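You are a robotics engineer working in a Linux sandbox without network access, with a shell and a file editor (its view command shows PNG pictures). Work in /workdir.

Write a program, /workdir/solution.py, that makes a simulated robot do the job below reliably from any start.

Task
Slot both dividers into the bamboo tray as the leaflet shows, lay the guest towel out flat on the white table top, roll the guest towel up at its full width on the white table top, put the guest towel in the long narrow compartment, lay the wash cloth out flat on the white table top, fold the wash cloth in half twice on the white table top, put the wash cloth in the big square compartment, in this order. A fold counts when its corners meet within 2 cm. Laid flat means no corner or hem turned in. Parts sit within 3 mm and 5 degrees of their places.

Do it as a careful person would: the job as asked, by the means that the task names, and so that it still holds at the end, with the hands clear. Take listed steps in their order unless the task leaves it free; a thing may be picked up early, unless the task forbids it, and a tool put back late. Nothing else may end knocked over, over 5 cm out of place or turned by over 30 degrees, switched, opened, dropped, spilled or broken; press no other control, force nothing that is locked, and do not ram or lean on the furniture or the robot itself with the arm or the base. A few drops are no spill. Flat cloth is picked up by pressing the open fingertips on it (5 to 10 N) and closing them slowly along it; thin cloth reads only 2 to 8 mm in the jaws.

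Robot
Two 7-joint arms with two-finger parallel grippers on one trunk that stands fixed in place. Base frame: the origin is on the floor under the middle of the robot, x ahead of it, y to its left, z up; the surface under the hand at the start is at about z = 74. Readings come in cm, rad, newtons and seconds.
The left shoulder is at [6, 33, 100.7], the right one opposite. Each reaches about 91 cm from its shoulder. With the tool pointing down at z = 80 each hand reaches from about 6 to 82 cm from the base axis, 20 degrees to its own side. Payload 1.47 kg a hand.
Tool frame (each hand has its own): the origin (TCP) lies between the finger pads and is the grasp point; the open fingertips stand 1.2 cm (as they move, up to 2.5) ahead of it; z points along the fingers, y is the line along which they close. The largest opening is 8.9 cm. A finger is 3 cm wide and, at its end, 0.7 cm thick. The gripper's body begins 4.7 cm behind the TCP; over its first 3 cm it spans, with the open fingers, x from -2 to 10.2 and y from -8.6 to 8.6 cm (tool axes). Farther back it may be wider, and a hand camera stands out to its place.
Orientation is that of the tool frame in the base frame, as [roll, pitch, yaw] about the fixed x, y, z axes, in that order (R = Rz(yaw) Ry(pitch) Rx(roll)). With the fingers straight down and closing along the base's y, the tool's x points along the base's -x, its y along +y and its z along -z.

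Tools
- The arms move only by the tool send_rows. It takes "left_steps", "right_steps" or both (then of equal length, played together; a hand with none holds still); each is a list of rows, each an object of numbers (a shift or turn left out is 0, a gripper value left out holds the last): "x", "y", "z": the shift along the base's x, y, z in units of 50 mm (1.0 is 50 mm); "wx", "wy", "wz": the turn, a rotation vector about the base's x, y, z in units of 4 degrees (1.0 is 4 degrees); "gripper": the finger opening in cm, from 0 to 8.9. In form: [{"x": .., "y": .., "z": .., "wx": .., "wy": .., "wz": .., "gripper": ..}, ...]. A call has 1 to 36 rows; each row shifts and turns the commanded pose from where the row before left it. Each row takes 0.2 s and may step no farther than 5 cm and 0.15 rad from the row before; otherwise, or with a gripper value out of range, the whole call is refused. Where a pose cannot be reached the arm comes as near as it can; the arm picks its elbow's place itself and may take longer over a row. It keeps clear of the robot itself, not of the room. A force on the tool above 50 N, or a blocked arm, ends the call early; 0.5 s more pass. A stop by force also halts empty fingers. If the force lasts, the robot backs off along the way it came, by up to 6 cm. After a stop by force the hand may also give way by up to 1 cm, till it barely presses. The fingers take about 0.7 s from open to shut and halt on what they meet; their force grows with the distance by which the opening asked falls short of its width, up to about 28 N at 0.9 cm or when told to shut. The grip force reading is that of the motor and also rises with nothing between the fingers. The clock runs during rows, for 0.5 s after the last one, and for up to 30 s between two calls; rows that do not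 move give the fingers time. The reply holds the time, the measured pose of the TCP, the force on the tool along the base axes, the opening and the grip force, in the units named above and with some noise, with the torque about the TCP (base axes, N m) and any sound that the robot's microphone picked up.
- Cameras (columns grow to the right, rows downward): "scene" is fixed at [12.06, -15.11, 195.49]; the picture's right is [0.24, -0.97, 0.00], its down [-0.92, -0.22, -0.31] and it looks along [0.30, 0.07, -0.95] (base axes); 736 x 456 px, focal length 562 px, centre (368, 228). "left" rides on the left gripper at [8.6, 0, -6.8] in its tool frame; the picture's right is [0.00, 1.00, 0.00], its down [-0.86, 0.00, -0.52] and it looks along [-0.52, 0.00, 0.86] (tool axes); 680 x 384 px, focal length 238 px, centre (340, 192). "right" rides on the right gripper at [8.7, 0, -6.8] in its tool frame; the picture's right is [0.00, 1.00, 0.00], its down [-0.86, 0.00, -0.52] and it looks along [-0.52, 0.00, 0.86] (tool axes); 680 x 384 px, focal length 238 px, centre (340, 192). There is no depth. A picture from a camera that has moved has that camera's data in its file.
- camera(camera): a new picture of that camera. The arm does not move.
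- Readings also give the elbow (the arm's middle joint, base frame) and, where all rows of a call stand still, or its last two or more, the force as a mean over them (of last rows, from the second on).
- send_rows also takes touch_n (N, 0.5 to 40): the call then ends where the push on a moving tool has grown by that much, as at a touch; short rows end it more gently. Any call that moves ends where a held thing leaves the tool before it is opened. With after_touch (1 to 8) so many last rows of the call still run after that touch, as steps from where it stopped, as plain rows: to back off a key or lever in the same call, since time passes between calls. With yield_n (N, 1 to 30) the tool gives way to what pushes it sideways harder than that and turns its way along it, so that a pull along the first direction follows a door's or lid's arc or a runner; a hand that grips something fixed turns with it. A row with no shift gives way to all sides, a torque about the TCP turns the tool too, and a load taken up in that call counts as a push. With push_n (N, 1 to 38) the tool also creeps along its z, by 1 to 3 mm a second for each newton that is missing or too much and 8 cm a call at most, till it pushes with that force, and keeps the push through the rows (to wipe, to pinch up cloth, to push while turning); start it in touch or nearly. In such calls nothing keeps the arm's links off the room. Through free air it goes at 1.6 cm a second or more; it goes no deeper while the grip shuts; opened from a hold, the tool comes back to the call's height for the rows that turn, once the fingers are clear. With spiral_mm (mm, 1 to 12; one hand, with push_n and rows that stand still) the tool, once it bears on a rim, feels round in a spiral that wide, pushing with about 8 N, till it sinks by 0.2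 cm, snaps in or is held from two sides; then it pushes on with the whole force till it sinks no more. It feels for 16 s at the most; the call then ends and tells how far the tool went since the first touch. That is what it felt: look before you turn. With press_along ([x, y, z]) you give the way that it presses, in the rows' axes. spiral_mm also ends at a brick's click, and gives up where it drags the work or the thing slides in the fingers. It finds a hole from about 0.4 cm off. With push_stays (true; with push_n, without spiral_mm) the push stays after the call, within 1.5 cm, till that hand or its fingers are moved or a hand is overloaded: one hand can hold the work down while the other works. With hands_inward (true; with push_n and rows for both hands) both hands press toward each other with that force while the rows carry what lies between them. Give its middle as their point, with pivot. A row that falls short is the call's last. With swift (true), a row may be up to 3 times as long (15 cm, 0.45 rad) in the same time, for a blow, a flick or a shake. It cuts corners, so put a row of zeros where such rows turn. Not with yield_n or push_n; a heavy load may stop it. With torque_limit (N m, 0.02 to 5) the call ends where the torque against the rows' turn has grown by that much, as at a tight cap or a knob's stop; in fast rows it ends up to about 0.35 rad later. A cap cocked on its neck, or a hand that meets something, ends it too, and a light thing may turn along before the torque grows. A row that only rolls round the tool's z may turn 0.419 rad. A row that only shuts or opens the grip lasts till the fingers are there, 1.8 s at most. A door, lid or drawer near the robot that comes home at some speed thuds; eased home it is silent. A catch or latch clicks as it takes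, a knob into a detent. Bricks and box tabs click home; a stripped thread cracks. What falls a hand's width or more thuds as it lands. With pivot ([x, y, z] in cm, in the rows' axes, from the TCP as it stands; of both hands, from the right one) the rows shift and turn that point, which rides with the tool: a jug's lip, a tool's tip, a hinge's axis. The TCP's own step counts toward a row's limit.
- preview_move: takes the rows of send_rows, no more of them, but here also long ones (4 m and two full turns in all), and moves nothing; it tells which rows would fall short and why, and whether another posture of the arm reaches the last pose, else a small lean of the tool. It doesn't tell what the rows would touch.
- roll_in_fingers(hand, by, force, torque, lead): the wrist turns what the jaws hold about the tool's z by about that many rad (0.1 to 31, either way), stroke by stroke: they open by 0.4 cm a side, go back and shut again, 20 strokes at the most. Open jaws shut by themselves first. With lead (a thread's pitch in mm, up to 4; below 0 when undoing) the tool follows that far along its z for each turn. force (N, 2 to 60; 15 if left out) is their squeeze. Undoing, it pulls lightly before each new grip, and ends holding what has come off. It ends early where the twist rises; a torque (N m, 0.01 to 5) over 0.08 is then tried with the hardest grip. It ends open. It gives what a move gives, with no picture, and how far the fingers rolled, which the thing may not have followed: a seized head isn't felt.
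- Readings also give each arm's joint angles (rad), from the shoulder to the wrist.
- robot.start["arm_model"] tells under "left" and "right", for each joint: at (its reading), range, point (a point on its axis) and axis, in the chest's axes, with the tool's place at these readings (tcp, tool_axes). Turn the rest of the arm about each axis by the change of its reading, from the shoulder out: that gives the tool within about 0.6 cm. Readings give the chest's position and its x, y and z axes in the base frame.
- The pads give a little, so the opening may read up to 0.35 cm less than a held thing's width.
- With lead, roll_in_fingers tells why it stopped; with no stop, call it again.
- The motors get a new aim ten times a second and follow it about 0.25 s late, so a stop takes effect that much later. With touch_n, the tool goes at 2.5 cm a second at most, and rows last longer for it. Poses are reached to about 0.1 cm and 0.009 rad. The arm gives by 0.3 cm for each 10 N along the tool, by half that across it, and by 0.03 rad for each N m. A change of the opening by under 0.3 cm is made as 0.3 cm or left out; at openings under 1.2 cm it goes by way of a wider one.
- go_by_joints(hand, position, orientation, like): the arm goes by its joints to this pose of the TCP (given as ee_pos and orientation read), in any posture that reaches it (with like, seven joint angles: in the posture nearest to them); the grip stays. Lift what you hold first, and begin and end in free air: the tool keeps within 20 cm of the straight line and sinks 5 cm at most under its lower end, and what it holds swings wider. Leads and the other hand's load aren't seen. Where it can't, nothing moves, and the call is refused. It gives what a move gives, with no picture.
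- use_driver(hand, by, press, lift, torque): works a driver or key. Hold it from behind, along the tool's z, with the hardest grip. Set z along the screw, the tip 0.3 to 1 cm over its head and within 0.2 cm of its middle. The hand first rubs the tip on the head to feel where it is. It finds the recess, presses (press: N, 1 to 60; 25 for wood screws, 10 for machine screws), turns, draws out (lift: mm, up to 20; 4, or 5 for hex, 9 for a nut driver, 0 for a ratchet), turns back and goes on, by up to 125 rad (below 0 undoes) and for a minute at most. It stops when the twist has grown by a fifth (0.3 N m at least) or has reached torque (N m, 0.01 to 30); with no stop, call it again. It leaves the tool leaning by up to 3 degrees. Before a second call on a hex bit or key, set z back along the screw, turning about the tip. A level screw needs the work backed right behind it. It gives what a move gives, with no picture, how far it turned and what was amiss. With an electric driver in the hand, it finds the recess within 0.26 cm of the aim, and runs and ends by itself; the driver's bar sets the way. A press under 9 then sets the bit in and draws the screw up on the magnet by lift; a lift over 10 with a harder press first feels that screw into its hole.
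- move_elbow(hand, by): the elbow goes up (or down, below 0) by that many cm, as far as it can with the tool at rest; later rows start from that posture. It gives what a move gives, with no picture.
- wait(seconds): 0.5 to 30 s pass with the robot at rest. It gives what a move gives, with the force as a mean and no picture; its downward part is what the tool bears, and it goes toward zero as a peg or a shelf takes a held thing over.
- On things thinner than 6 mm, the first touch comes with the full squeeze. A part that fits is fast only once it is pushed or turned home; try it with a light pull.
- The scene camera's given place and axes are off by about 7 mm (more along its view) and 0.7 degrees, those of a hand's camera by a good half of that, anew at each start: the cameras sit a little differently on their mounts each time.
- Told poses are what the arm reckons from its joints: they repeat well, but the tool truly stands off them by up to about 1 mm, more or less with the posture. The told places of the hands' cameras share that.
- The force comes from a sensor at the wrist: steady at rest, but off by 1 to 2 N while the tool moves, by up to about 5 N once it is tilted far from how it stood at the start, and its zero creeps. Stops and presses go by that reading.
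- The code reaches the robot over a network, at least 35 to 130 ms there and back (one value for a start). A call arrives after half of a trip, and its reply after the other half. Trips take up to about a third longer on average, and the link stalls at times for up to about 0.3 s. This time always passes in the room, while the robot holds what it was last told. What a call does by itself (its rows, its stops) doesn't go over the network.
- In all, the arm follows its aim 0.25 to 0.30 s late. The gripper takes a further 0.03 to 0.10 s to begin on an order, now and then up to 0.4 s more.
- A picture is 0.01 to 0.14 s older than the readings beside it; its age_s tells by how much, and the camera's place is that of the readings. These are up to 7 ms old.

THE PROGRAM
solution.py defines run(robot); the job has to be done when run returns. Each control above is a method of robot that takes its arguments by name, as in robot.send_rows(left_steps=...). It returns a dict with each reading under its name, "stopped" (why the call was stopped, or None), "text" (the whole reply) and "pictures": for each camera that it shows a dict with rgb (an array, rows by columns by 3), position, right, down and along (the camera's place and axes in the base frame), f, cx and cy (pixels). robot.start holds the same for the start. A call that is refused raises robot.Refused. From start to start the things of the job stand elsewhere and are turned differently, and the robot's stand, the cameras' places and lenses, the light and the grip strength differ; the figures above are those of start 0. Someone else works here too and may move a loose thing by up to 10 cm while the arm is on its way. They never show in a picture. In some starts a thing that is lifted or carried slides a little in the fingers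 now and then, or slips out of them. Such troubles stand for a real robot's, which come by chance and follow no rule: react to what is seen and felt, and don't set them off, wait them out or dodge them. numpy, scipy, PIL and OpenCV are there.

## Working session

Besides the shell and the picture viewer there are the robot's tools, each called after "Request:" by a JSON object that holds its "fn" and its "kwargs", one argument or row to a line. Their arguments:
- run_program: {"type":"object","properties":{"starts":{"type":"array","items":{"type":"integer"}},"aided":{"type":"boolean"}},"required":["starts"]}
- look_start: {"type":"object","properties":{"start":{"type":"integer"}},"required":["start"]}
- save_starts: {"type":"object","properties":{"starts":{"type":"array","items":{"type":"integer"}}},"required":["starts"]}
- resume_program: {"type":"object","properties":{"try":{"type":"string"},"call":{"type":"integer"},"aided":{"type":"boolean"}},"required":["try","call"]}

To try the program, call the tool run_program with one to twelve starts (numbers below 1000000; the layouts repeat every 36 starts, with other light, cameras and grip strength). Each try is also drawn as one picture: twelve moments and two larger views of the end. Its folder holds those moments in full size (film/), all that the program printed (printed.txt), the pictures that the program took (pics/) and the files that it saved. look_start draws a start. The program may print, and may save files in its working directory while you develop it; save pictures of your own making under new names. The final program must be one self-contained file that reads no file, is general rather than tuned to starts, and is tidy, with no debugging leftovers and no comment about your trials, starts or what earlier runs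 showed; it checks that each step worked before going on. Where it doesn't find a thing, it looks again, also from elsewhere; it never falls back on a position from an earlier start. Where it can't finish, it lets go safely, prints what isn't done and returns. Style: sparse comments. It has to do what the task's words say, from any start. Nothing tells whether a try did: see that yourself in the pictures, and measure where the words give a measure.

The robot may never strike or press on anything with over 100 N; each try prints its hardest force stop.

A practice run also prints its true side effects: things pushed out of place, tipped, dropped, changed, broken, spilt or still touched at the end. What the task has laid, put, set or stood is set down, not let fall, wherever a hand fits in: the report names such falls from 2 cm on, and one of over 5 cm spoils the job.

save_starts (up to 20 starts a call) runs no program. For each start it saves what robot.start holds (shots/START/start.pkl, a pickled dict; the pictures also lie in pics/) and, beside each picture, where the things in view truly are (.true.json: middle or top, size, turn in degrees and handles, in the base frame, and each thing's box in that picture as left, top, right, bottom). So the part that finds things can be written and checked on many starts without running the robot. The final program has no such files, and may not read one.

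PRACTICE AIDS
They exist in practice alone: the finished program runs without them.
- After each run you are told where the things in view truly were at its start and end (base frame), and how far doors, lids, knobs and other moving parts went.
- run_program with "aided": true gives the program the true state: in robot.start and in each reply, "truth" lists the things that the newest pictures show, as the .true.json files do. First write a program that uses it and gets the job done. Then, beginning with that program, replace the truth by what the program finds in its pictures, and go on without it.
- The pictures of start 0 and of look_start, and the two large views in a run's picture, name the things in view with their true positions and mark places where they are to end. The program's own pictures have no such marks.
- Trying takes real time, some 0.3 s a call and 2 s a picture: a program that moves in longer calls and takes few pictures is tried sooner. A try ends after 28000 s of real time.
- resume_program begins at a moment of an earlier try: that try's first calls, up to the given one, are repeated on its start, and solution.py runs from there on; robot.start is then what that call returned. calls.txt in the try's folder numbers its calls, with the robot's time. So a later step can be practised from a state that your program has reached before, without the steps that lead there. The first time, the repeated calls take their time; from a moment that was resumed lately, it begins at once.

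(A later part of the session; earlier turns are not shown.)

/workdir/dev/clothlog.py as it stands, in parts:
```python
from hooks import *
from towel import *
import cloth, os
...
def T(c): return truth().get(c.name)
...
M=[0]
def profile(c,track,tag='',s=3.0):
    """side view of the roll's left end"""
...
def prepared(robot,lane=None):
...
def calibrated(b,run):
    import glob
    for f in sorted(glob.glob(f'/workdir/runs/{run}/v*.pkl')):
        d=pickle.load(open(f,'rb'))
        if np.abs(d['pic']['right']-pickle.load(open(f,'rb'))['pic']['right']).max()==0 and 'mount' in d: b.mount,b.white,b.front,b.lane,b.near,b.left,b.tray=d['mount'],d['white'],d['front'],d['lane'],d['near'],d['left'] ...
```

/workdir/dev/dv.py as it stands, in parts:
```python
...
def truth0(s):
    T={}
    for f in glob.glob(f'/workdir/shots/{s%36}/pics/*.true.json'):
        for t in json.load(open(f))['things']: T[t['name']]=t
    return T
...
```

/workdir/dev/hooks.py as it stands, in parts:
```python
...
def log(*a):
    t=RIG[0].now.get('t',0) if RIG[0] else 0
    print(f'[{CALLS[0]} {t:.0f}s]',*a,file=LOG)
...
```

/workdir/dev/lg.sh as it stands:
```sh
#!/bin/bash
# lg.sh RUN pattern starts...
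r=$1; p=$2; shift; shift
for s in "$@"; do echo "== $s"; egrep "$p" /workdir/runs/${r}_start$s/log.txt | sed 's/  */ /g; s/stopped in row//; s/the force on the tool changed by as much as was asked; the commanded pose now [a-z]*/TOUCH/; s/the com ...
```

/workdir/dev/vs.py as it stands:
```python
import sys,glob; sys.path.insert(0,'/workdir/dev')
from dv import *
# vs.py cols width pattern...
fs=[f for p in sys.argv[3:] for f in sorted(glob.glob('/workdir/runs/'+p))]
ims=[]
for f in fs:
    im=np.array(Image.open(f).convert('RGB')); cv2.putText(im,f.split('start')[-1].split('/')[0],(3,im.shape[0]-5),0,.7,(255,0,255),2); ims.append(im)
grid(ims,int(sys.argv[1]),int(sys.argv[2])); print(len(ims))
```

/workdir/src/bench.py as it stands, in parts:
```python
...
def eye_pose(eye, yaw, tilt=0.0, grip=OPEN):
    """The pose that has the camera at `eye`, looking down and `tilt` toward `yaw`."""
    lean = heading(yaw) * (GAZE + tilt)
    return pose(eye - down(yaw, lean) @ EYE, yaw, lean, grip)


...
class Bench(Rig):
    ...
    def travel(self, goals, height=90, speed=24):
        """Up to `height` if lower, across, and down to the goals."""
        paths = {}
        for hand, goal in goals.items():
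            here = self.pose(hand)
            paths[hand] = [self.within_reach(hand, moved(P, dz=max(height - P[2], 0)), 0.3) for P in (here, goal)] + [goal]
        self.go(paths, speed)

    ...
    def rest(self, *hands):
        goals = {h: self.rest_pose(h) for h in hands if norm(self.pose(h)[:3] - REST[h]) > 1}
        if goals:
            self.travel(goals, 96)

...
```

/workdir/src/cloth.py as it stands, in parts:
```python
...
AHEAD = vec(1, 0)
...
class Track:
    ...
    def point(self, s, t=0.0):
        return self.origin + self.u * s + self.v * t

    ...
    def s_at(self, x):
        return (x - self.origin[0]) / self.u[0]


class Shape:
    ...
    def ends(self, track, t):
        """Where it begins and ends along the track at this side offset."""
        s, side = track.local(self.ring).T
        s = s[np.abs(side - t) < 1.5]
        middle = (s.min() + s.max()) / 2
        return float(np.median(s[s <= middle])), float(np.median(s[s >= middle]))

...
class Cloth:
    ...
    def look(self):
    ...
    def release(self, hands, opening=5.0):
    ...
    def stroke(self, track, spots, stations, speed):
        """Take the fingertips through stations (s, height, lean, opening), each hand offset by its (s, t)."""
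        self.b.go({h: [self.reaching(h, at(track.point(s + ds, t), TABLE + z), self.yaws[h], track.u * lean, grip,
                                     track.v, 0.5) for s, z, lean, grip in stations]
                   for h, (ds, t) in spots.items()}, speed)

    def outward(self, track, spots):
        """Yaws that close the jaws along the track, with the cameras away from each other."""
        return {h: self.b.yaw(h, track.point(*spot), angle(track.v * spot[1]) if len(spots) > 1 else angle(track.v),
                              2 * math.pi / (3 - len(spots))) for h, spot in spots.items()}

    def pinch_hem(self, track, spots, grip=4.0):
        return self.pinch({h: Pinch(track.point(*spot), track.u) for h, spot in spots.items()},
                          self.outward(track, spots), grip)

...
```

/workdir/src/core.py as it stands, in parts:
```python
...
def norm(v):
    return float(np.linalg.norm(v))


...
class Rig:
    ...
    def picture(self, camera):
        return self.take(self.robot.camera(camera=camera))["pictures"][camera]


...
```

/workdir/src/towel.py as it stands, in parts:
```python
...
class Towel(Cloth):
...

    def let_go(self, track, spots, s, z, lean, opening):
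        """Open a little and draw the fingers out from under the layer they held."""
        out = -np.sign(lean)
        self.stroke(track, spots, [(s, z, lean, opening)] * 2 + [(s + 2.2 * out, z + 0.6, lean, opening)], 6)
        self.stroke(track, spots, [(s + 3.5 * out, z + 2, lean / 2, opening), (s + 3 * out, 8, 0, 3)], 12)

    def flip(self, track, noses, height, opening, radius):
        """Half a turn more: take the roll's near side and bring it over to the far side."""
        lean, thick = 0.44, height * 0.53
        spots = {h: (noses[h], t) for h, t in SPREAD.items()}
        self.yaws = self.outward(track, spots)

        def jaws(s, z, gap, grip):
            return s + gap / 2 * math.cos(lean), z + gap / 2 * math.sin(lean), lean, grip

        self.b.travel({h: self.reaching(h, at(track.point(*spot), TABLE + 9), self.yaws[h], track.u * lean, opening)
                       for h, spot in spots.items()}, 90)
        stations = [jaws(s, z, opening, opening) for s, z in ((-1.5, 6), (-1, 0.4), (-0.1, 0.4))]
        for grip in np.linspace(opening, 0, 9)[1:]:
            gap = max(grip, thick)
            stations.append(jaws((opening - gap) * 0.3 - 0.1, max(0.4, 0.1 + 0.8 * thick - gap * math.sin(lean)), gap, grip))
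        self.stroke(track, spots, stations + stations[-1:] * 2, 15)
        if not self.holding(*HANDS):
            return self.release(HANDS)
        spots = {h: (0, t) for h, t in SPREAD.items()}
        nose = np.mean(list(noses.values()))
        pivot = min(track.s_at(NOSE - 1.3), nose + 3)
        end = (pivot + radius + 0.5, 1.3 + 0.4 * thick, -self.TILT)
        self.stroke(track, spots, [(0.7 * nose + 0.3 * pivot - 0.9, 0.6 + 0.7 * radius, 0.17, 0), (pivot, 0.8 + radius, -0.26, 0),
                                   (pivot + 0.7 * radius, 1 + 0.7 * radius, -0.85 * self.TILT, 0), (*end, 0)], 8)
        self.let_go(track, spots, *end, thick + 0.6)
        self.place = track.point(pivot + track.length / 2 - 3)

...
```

View /workdir/dev/a.png

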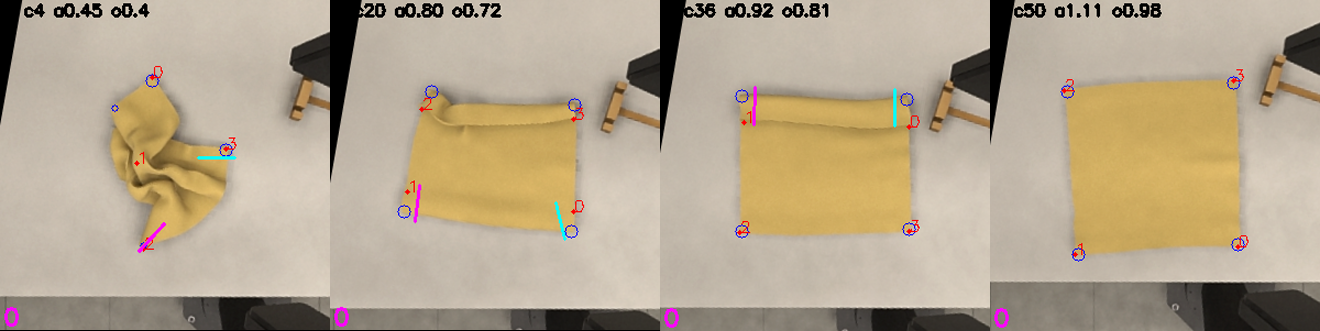

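```bash
cd /workdir; cat > src/wash.py <<'E'
from towel import *

# ---------------------------------------------------------------- the wash cloth


class WashCloth(Cloth):
    def __init__(self, bench):
        super().__init__(bench, YELLOW, vec(27.6, 27.6), "wash cloth")

    def double(self, track, spots, end, grip=5.0, tilt=0.5):
        """Pinch the middle line, lift till the halves hang together, and lay them down with the fold at `end`."""
        if not self.pinch_hem(track, spots, grip):
            return self.release(list(spots))
        middle = np.mean([s for s, _ in spots.values()])
        spots = {h: (s - middle, t) for h, (s, t) in spots.items()}
        drop = self.size[0] / 2 - grip / 2 + 1.5
        start = end + drop + 4
        self.stroke(track, spots, [(middle, 3, 0, 0), (middle, drop + 1, 0, 0), (start, drop + 1, 0, 0)], 10)
        self.aloft()
        self.stroke(track, spots, [(end + 6, 3, tilt / 2, 0), (end + 3, 1.6, tilt, 0), (end, 1.3, tilt, 0)], 8)
        self.let_go(track, spots, end, 1.3, tilt, max(map(self.b.width, spots)) + 0.8)
        self.place = track.point(end + 5)

    def aloft(self):
        pass

    def fold_once(self, shape):
        track = shape.track(AHEAD)
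        spots = {h: (np.mean(shape.ends(track, t)), t) for h, t in zip(HANDS, (8.5, -8.5))}
        self.double(track, spots, track.s_at(46))

    def fold_again(self, shape):
        track = shape.track(vec(0, 1))
        self.double(track, {"right": (np.mean(shape.ends(track, 0)), 0)}, 6, 6.0)
E
python - <<'E'
p='/workdir/src/towel.py'; s=open(p).read()
a=s.index('    def let_go'); b=s.index('    def flip')
lg=s[a:b]; s=s[:a]+s[b:]; open(p,'w').write(s)
p='/workdir/src/cloth.py'; s=open(p).read()
s=s.replace('    def outward(',lg+'    def outward('); open(p,'w').write(s)
p='/workdir/dev/clothlog.py'; s=open(p).read()
s=s.replace('from towel import *','from wash import *')
s+='''
def meet(c):
    k=np.array(T(c)['own_corners']); d=[round(norm(k[i]-k[j]),1) for i in range(4) for j in range(i)]
    log('corners',k.tolist(),sorted(d),T(c)['top_z'])
def snap(b,hand='right'):
    M[0]+=1; Image.fromarray(b.picture(hand)['rgb']).save(f'p{M[0]:02d}.png')
'''
open(p,'w').write(s)
E
cat > solution.py <<'E'
import sys; sys.path[:0]=['/workdir/dev']
from clothlog import *
def aloft(c):
    if c.b.grip['left']>1: snap(c.b,'left')
    else: c.b.picture('left')
    meet(c)
WashCloth.aloft=aloft
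def run(robot):
    b=prepared(robot,4.6); calibrated(b,'033_start0')
    c=WashCloth(b); c.place=vec(48,18)
    c.fold_once(c.look()); s=c.look(); meet(c)
    profile(c,s.track(AHEAD),'f1',s=3); b.travel({'left':eye_pose(vec(76,42,96),-2.0,0.7)},96); s=c.shape
    c.fold_again(s); s=c.look(); meet(c)
    v=b.look('right',eye_pose(at(s.middle+vec(-14,-3),86),0.2,0.7)); snap(b)
    v=b.look('right',eye_pose(at(s.middle+vec(0,-14),86),1.5,0.7)); snap(b)
E
```

```text
(no output)
```

Request:
{"fn": "resume_program", "kwargs": {
  "try": "041_start0",
  "call": 376,
  "aided": true
}}

```text
start 0: the program crashed; ended at 921 s after 38 calls; force stops 1, the hardest at 50 N; side effects: none; picture: runs/042_start0/film.png
truly, at the start (base frame, cm): bamboo tray middle [51.0, -46.8, 76.2], turned 173.0 degrees; long divider middle [62.0, -7.1, 76.9], turned -108.0 degrees; short divider middle [57.7, -5.6, 76.9], turned -108.0 degrees; guest towel middle [42.9, 31.3, 76.1], its own corners [[31.7, 27.8, 74.5], [45.3, 20.8, 76.9], [54.7, 21.0, 74.8], [34.2, 34.5, 78.6]], 29% lying open; white table top top [64.0, -5.0, 74.0], turned -90.0 degrees; long narrow compartment top [61.0, -47.9, 74.6], turned 173.0 degrees; wash cloth middle [69.7, 21.9, 76.0], its own corners [[74.3, 9.0, 74.3], [72.3, 23.0, 74.3], [72.8, 32.5, 74.3], [59.4, 19.0, 74.8]], 32% lying open; big square compartment top [46.8, -39.7, 74.6], turned 173.0 degrees; divider rack middle [59.8, -7.1, 74.9], turned -108.0 degrees; leaflet middle [84.8, -44.9, 87.3], turned -91.0 degrees
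truly, at the end (base frame, cm): bamboo tray middle [51.1, -46.6, 76.2], turned 174.0 degrees; long divider middle [55.8, -47.1, 77.1], turned -96.0 degrees; short divider middle [45.8, -49.8, 77.1], turned 173.0 degrees; guest towel middle [61.2, -48.1, 76.8], its own corners [[60.2, -34.4, 77.3], [55.4, -59.4, 78.4], [59.1, -61.7, 75.8], [63.9, -36.2, 76.0]], 18% lying open; white table top top [64.0, -5.0, 74.0], turned -90.0 degrees; long narrow compartment top [61.1, -47.7, 74.6], turned 174.0 degrees; wash cloth middle [50.6, 11.5, 75.4], its own corners [[55.7, 19.4, 74.3], [56.2, 19.9, 74.8], [58.3, 18.1, 75.2], [56.7, 13.7, 74.3]], 28% lying open; big square compartment top [46.9, -39.5, 74.6], turned 174.0 degrees; divider rack middle [59.8, -7.1, 74.9], turned -108.0 degrees
Traceback (most recent call last):
  File "solution.py", line 14, in run
    v=b.look('right',eye_pose(at(s.middle+vec(-14,-3),86),0.2,0.7)); snap(b)
  File "/workdir/src/bench.py", line 104, in look
    self.travel({hand: self.within_reach(hand, P)}, height)
    ~~~~~~~~~~~^^^^^^^^^^^^^^^^^^^^^^^^^^^^^^^^^^^^^^^^^^^^
  File "/workdir/src/bench.py", line 71, in travel
    self.go(paths, speed)
    ~~~~~~~^^^^^^^^^^^^^^
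  File "/workdir/src/core.py", line 227, in go
    raise Blocked(stop)
core.Blocked: stopped in row 22 (right hand): the force on the tool passed its limit at 50 N (the readings are from after the stop); the commanded pose is now the measured one
```

```bash
cd /workdir; W=400 dev/lg.sh 042 . 0; python dev/vs.py 4 400 '042_start0/v*.png' '042_start0/p*.png'
```

```text
== 0
[4 818s] look 1 w a0.98 0.98 o[34.5 17.2] 3d 27.3x27.6 gap0.9 74.9
[8 839s] pinch [('l', 0.72, 0.0), ('r', 0.48, 0.01)]
[10 843s] corners [[63.4, 6.4, 74.9], [61.6, 32.6, 75.4], [62.5, 32.9, 75.3], [64.4, 6.3, 75.3]] [1.0, 1.1, 26.3, 26.4, 26.5, 26.7] 89.1
[19 864s] look 2 w a0.52 0.52 o[42.8 17.9] 4d 14.1x28.0 gap0.6 75.9
[19 864s] corners [[56.5, 5.2, 74.3], [54.9, 32.4, 74.3], [55.7, 32.9, 74.8], [57.5, 5.3, 74.5]] [1.0, 1.1, 27.2, 27.2, 27.7, 27.7] 75.9
[25 882s] STOP {} out of reach (([61.35, 37.73, 95.78]), ([0.1, 0.1, -0.6]))
[28 895s] pinch [('r', 1.0, 0.01)]
[30 898s] corners [[57.0, 25.0, 76.1], [56.4, 28.8, 75.6], [57.0, 31.8, 78.0], [56.9, 24.6, 77.0]] [1.0, 3.9, 3.9, 4.5, 7.1, 7.3] 90.3
[37 915s] look 3 w a0.30 0.28 o[43.9 11.5] -2d 14.2x16.7 gap2.1 78.1
[37 915s] corners [[55.7, 19.4, 74.3], [56.2, 19.9, 74.8], [58.3, 18.1, 75.2], [56.7, 13.7, 74.3]] [0.9, 2.8, 3.0, 4.8, 5.8, 6.2] 78.1
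[38 921s] STOP {}  22 (right hand): the force on the tool passed its limit at 50 N (the readings are from after th (([40.56, 9.26, 76.5]), ([-0.6, -0.7, 3.1]))
5
```

View /workdir/dev/a.png

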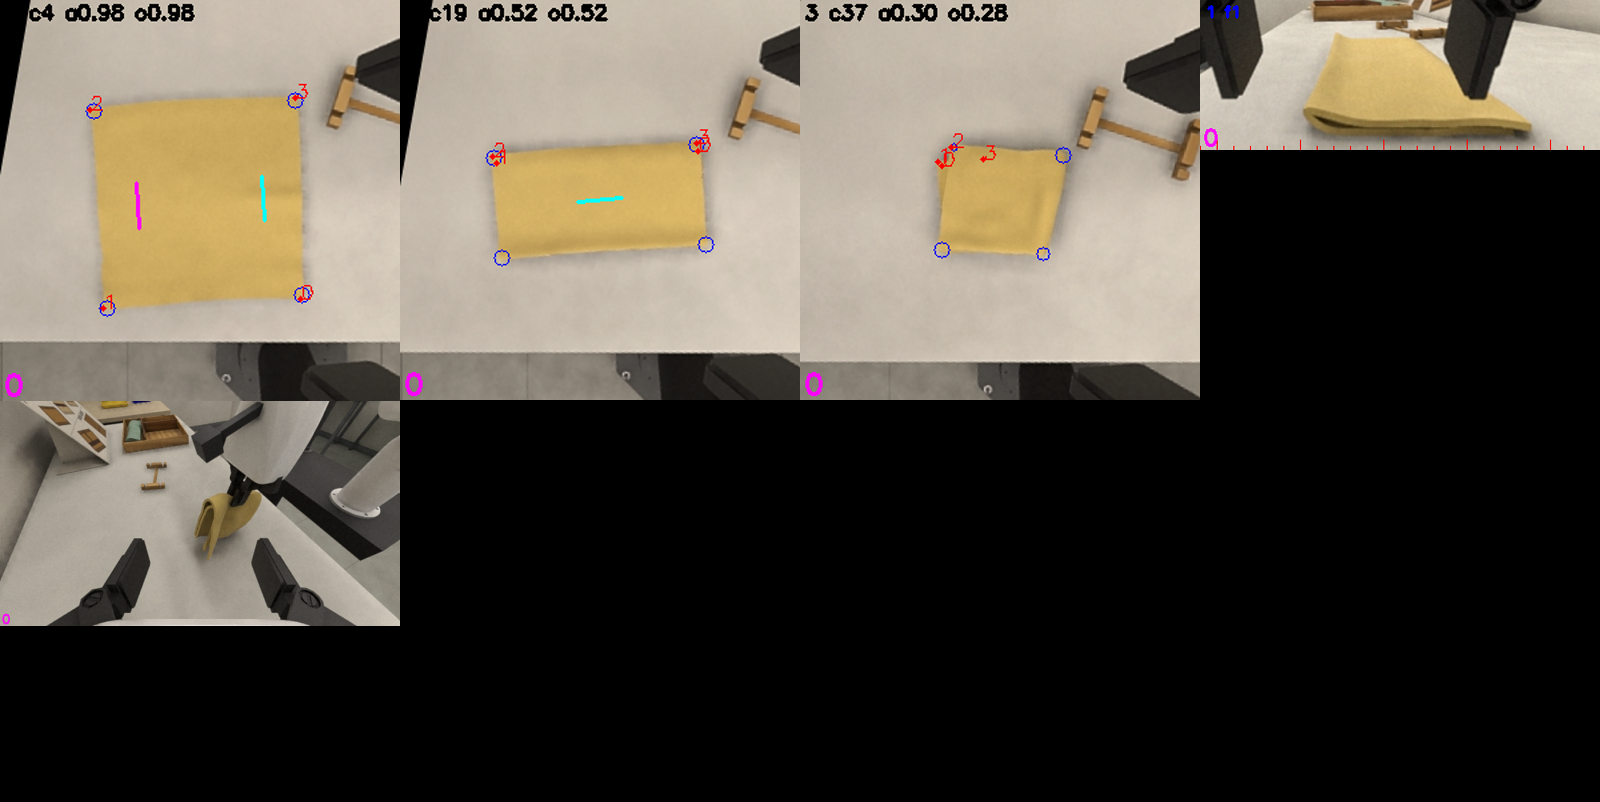

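```bash
cd /workdir; python - <<'E'
p='/workdir/src/wash.py'; s=open(p).read()
s=s.replace("start = end + drop + 4","start = end + drop + 9")
s=s.replace("[(end + 6, 3, tilt / 2, 0),","[(start - 7, drop - 2.5, 0, 0), (start - 11, drop - 5.5, 0, 0), (end + 5, 3, tilt / 2, 0),")
open(p,'w').write(s)
E
cat > solution.py <<'E'
import sys; sys.path[:0]=['/workdir/dev']
from clothlog import *
def aloft(c):
    snap(c.b,'left'); meet(c)
WashCloth.aloft=aloft
def run(robot):
    b=prepared(robot,4.6); calibrated(b,'033_start0')
    c=WashCloth(b); c.place=vec(49,18)
    s=c.look(); b.travel({'left':eye_pose(vec(72,50,98),-2.3,0.6)},96)
    c.fold_again(s); s=c.look(); meet(c)
    v=b.look('right',eye_pose(at(s.middle+vec(0,-9),93),1.5,0.2)); snap(b); b.rest('right')
    profile(c,s.track(AHEAD),'f2',s=3)
E
```

```text
(no output)
```

Request:
{"fn": "resume_program", "kwargs": {
  "try": "042_start0",
  "call": 395,
  "aided": true
}}

```text
start 0: the program ran to its end; ended at 923 s after 26 calls; force stops 0; side effects: none; picture: runs/043_start0/film.png
truly, at the start (base frame, cm): bamboo tray middle [51.0, -46.8, 76.2], turned 173.0 degrees; long divider middle [62.0, -7.1, 76.9], turned -108.0 degrees; short divider middle [57.7, -5.6, 76.9], turned -108.0 degrees; guest towel middle [42.9, 31.3, 76.1], its own corners [[31.7, 27.8, 74.5], [45.3, 20.8, 76.9], [54.7, 21.0, 74.8], [34.2, 34.5, 78.6]], 29% lying open; white table top top [64.0, -5.0, 74.0], turned -90.0 degrees; long narrow compartment top [61.0, -47.9, 74.6], turned 173.0 degrees; wash cloth middle [69.7, 21.9, 76.0], its own corners [[74.3, 9.0, 74.3], [72.3, 23.0, 74.3], [72.8, 32.5, 74.3], [59.4, 19.0, 74.8]], 32% lying open; big square compartment top [46.8, -39.7, 74.6],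 turned 173.0 degrees; divider rack middle [59.8, -7.1, 74.9], turned -108.0 degrees; leaflet middle [84.8, -44.9, 87.3], turned -91.0 degrees
truly, at the end (base frame, cm): bamboo tray middle [51.1, -46.6, 76.2], turned 174.0 degrees; long divider middle [55.8, -47.1, 77.1], turned -96.0 degrees; short divider middle [45.8, -49.8, 77.1], turned 173.0 degrees; guest towel middle [61.2, -48.1, 76.8], its own corners [[60.2, -34.4, 77.3], [55.4, -59.4, 78.4], [59.1, -61.7, 75.8], [63.9, -36.2, 76.0]], 18% lying open; white table top top [64.0, -5.0, 74.0], turned -90.0 degrees; long narrow compartment top [61.1, -47.7, 74.6], turned 174.0 degrees; wash cloth middle [50.2, 11.8, 75.5], its own corners [[55.2, 19.4, 74.3], [54.7, 20.5, 74.8], [56.8, 19.6, 74.9], [55.4, 15.1, 74.3]], 27% lying open; big square compartment top [46.9, -39.5, 74.6], turned 174.0 degrees; divider rack middle [59.8, -7.1, 74.9], turned -108.0 degrees
```

```bash
cd /workdir; W=400 dev/lg.sh 043 . 0; python dev/vs.py 2 600 '043_start0/v02*.png' '043_start0/p*.png'
```

```text
== 0
[4 868s] look 1 w a0.52 0.52 o[42.9 17.9] 4d 14.1x28.0 gap0.7 75.9
[5 875s] STOP {} out of reach (([53.29, 44.14, 95.9]), ([0.2, 0.3, -0.3]))
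[8 886s] pinch [('r', 0.96, 0.01)]
[10 890s] corners [[57.6, 28.7, 76.9], [57.9, 32.7, 76.6], [59.3, 35.0, 79.3], [57.1, 28.3, 77.0]] [0.6, 3.8, 4.0, 4.5, 7.0, 7.4] 90.3
[17 907s] look 2 w a0.29 0.27 o[43.4 11.2] 5d 14.3x15.7 gap1.4 78.2
[17 907s] corners [[55.2, 19.4, 74.3], [54.7, 20.5, 74.8], [56.8, 19.6, 74.9], [55.4, 15.1, 74.3]] [1.3, 1.7, 2.3, 4.3, 4.8, 5.5] 78.2
4
```

View /workdir/dev/a.png

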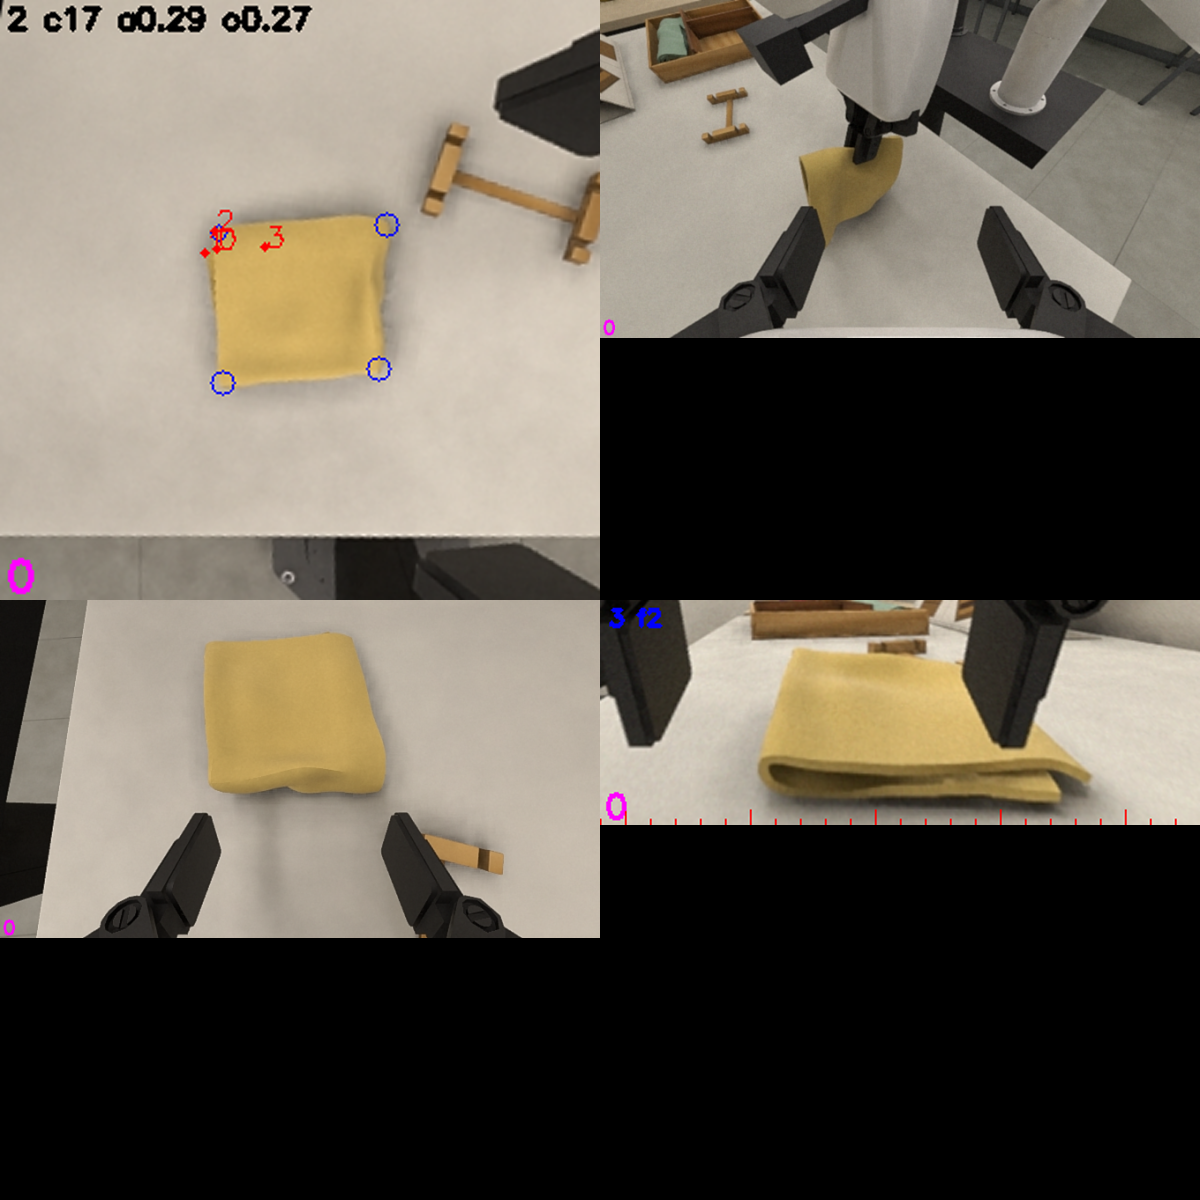

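```bash
cd /workdir; python - <<'E'
p='/workdir/src/wash.py'; s=open(p).read()
a=s.index("        self.stroke(track, spots, [(start - 7"); b=s.index("        self.place = track.point(end + 5)")
s=s[:a]+'''        self.stroke(track, spots, [(start - 7, drop - 2.5, 0, 0), (start - 11, drop - 5.5, 0, 0), (end + 4, 3, 0, 0), (end, 1.8, 0, 0)], 8)
        self.aloft()
        self.release(list(spots), 6)
'''+s[b:]
s=s.replace(", grip=5.0, tilt=0.5)",", grip=5.0)")
open(p,'w').write(s)
E
```

```text
(no output)
```

Request:
{"fn": "resume_program", "kwargs": {
  "try": "042_start0",
  "call": 395,
  "aided": true
}}

```text
start 0: the program ran to its end; ended at 921 s after 26 calls; force stops 0; side effects: none; picture: runs/044_start0/film.png
truly, at the start (base frame, cm): bamboo tray middle [51.0, -46.8, 76.2], turned 173.0 degrees; long divider middle [62.0, -7.1, 76.9], turned -108.0 degrees; short divider middle [57.7, -5.6, 76.9], turned -108.0 degrees; guest towel middle [42.9, 31.3, 76.1], its own corners [[31.7, 27.8, 74.5], [45.3, 20.8, 76.9], [54.7, 21.0, 74.8], [34.2, 34.5, 78.6]], 29% lying open; white table top top [64.0, -5.0, 74.0], turned -90.0 degrees; long narrow compartment top [61.0, -47.9, 74.6], turned 173.0 degrees; wash cloth middle [69.7, 21.9, 76.0], its own corners [[74.3, 9.0, 74.3], [72.3, 23.0, 74.3], [72.8, 32.5, 74.3], [59.4, 19.0, 74.8]], 32% lying open; big square compartment top [46.8, -39.7, 74.6], turned 173.0 degrees; divider rack middle [59.8, -7.1, 74.9], turned -108.0 degrees; leaflet middle [84.8, -44.9, 87.3], turned -91.0 degrees
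truly, at the end (base frame, cm): bamboo tray middle [51.1, -46.6, 76.2], turned 174.0 degrees; long divider middle [55.8, -47.1, 77.1], turned -96.0 degrees; short divider middle [45.8, -49.8, 77.1], turned 173.0 degrees; guest towel middle [61.2, -48.1, 76.8], its own corners [[60.2, -34.4, 77.3], [55.4, -59.4, 78.4], [59.1, -61.7, 75.8], [63.9, -36.2, 76.0]], 18% lying open; white table top top [64.0, -5.0, 74.0], turned -90.0 degrees; long narrow compartment top [61.1, -47.7, 74.6], turned 174.0 degrees; wash cloth middle [49.7, 17.6, 75.4], its own corners [[54.9, 24.3, 74.5], [54.3, 25.4, 74.6], [56.0, 25.3, 74.9], [56.0, 22.9, 74.4]], 27% lying open; big square compartment top [46.9, -39.5, 74.6], turned 174.0 degrees; divider rack middle [59.8, -7.1, 74.9], turned -108.0 degrees
```

```bash
cd /workdir; W=400 dev/lg.sh 044 . 0; python dev/vs.py 3 500 '044_start0/v02*.png' '044_start0/p*.png'
```

```text
== 0
[4 868s] look 1 w a0.52 0.52 o[42.9 17.9] 4d 14.0x28.0 gap0.6 75.9
[5 875s] STOP {} out of reach (([53.31, 44.14, 95.85]), ([0.1, 0.2, -0.5]))
[8 886s] pinch [('r', 1.04, 0.01)]
[10 890s] corners [[57.8, 30.1, 77.2], [56.2, 34.1, 75.3], [57.7, 37.0, 78.1], [58.1, 29.7, 77.5]] [0.6, 4.3, 4.7, 5.3, 7.0, 7.3] 90.4
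[12 894s] corners [[55.3, 21.7, 74.5], [54.8, 22.9, 74.6], [56.4, 22.7, 74.8], [56.4, 20.3, 74.5]] [1.3, 1.5, 1.6, 1.8, 2.4, 3.1] 78.3
[17 906s] look 2 w a0.28 0.27 o[42.9 17.2] 6d 14.1x15.1 gap0.9 77.8
[17 906s] corners [[54.9, 24.3, 74.5], [54.3, 25.4, 74.6], [56.0, 25.3, 74.9], [56.0, 22.9, 74.4]] [1.3, 1.5, 1.7, 1.8, 2.5, 3.0] 77.8
5
```

View /workdir/dev/a.png

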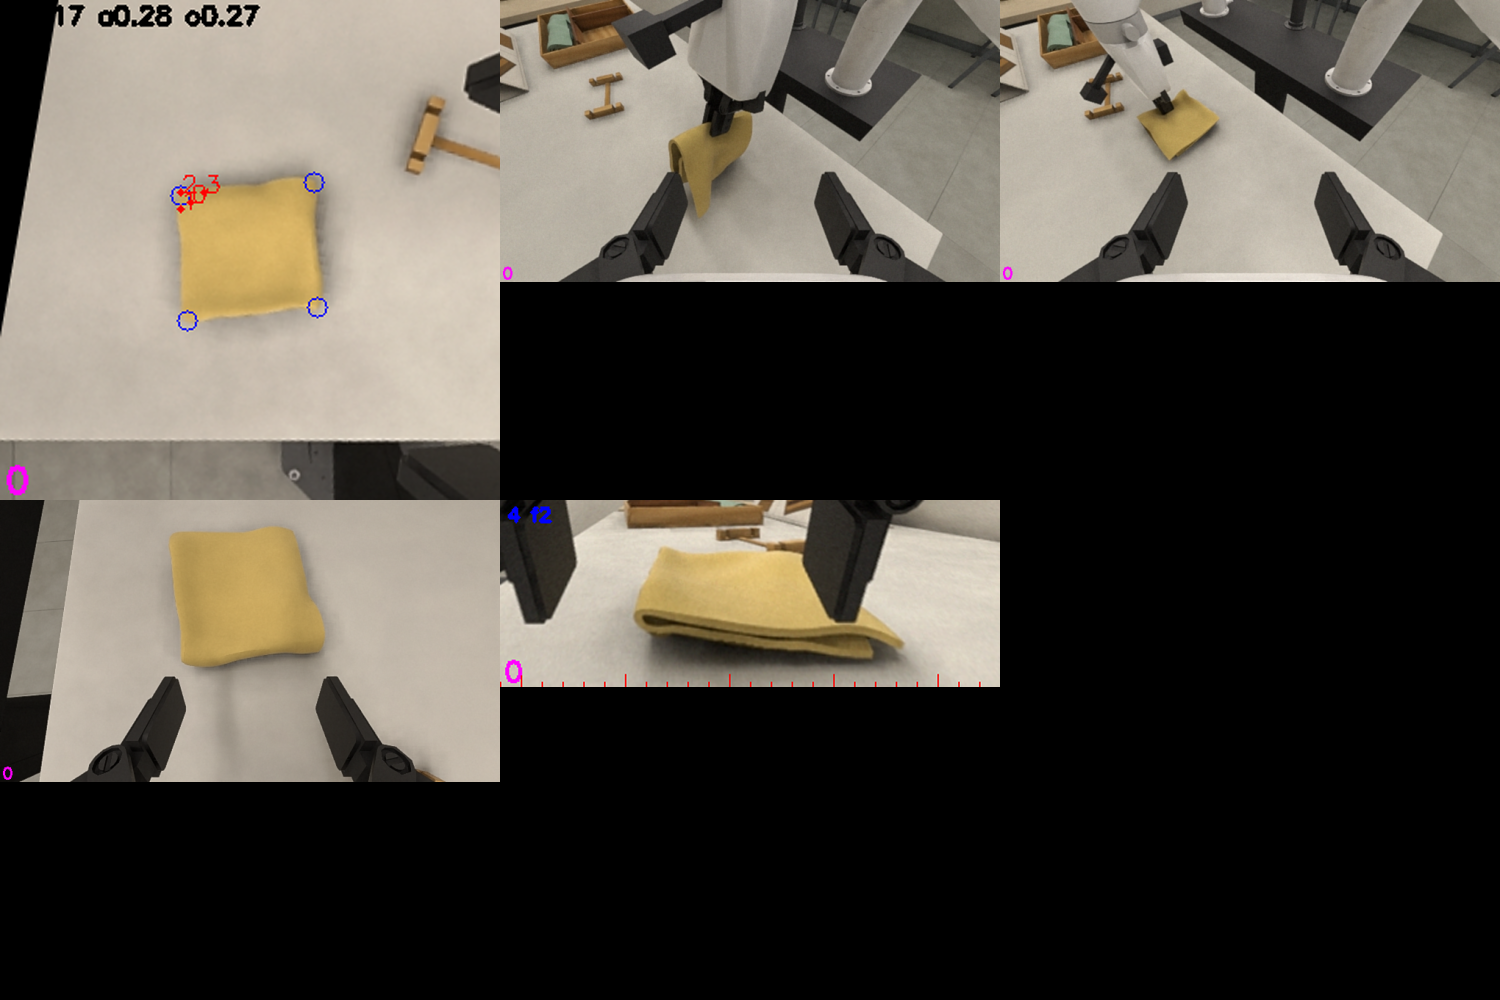

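```bash
cd /workdir; python - <<'E'
import sys; sys.path[:0]=['dev','src']
from dv import *
for s in range(36):
    t=truth0(s); r=t.get('bamboo tray'); l=t.get('leaflet')
    print(s,r and (r['centre'][:2],r['yaw']),l and (l['centre'][:2],l['yaw']),end=' | ' if s%2==0 else '\n')
E
```

```text
0 ([51.0, -46.8], 173.0) ([84.8, -44.9], -91.0) | 1 ([58.3, -48.7], -2.0) None
2 ([51.9, -58.6], -5.0) None | 3 ([53.1, -46.8], 176.0) ([90.3, -47.1], -94.0)
4 ([54.8, -59.0], -75.0) None | 5 ([44.3, -43.4], 87.0) None
6 ([54.4, -48.4], -177.0) None | 7 ([53.9, -57.3], 7.0) None
8 ([48.1, -42.7], 4.0) None | 9 ([58.7, -56.5], -92.0) None
10 ([53.6, -49.6], -93.0) None | 11 ([61.2, -52.5], 94.0) None
12 ([50.0, -46.8], 5.0) None | 13 ([44.6, -59.5], 160.0) None
14 ([46.4, -46.8], -172.0) ([78.7, -50.9], -92.0) | 15 ([49.8, -34.6], -9.0) None
16 ([42.2, -54.4], 0.0) None | 17 ([45.7, -37.9], -6.0) None
18 ([61.1, -45.3], -6.0) None | 19 ([45.9, -53.0], -4.0) None
20 ([46.5, -47.4], -90.0) None | 21 ([46.9, -47.9], 91.0) None
22 ([51.4, -50.9], 3.0) None | 23 ([52.6, -50.1], -82.0) None
24 ([46.3, -50.0], -103.0) None | 25 ([52.4, -50.3], 7.0) None
26 ([58.8, -41.8], -6.0) None | 27 ([51.4, -38.9], -87.0) None
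28 ([59.2, -64.4], -89.0) None | 29 ([52.9, -54.7], -10.0) None
30 ([48.7, -39.0], -3.0) ([84.3, -45.2], -87.0) | 31 ([57.5, -51.4], 0.0) None
32 ([51.5, -42.6], -173.0) None | 33 ([42.6, -19.8], -177.0) None
34 ([51.0, -55.0], -178.0) None | 35 ([52.0, -42.6], -4.0) None
```

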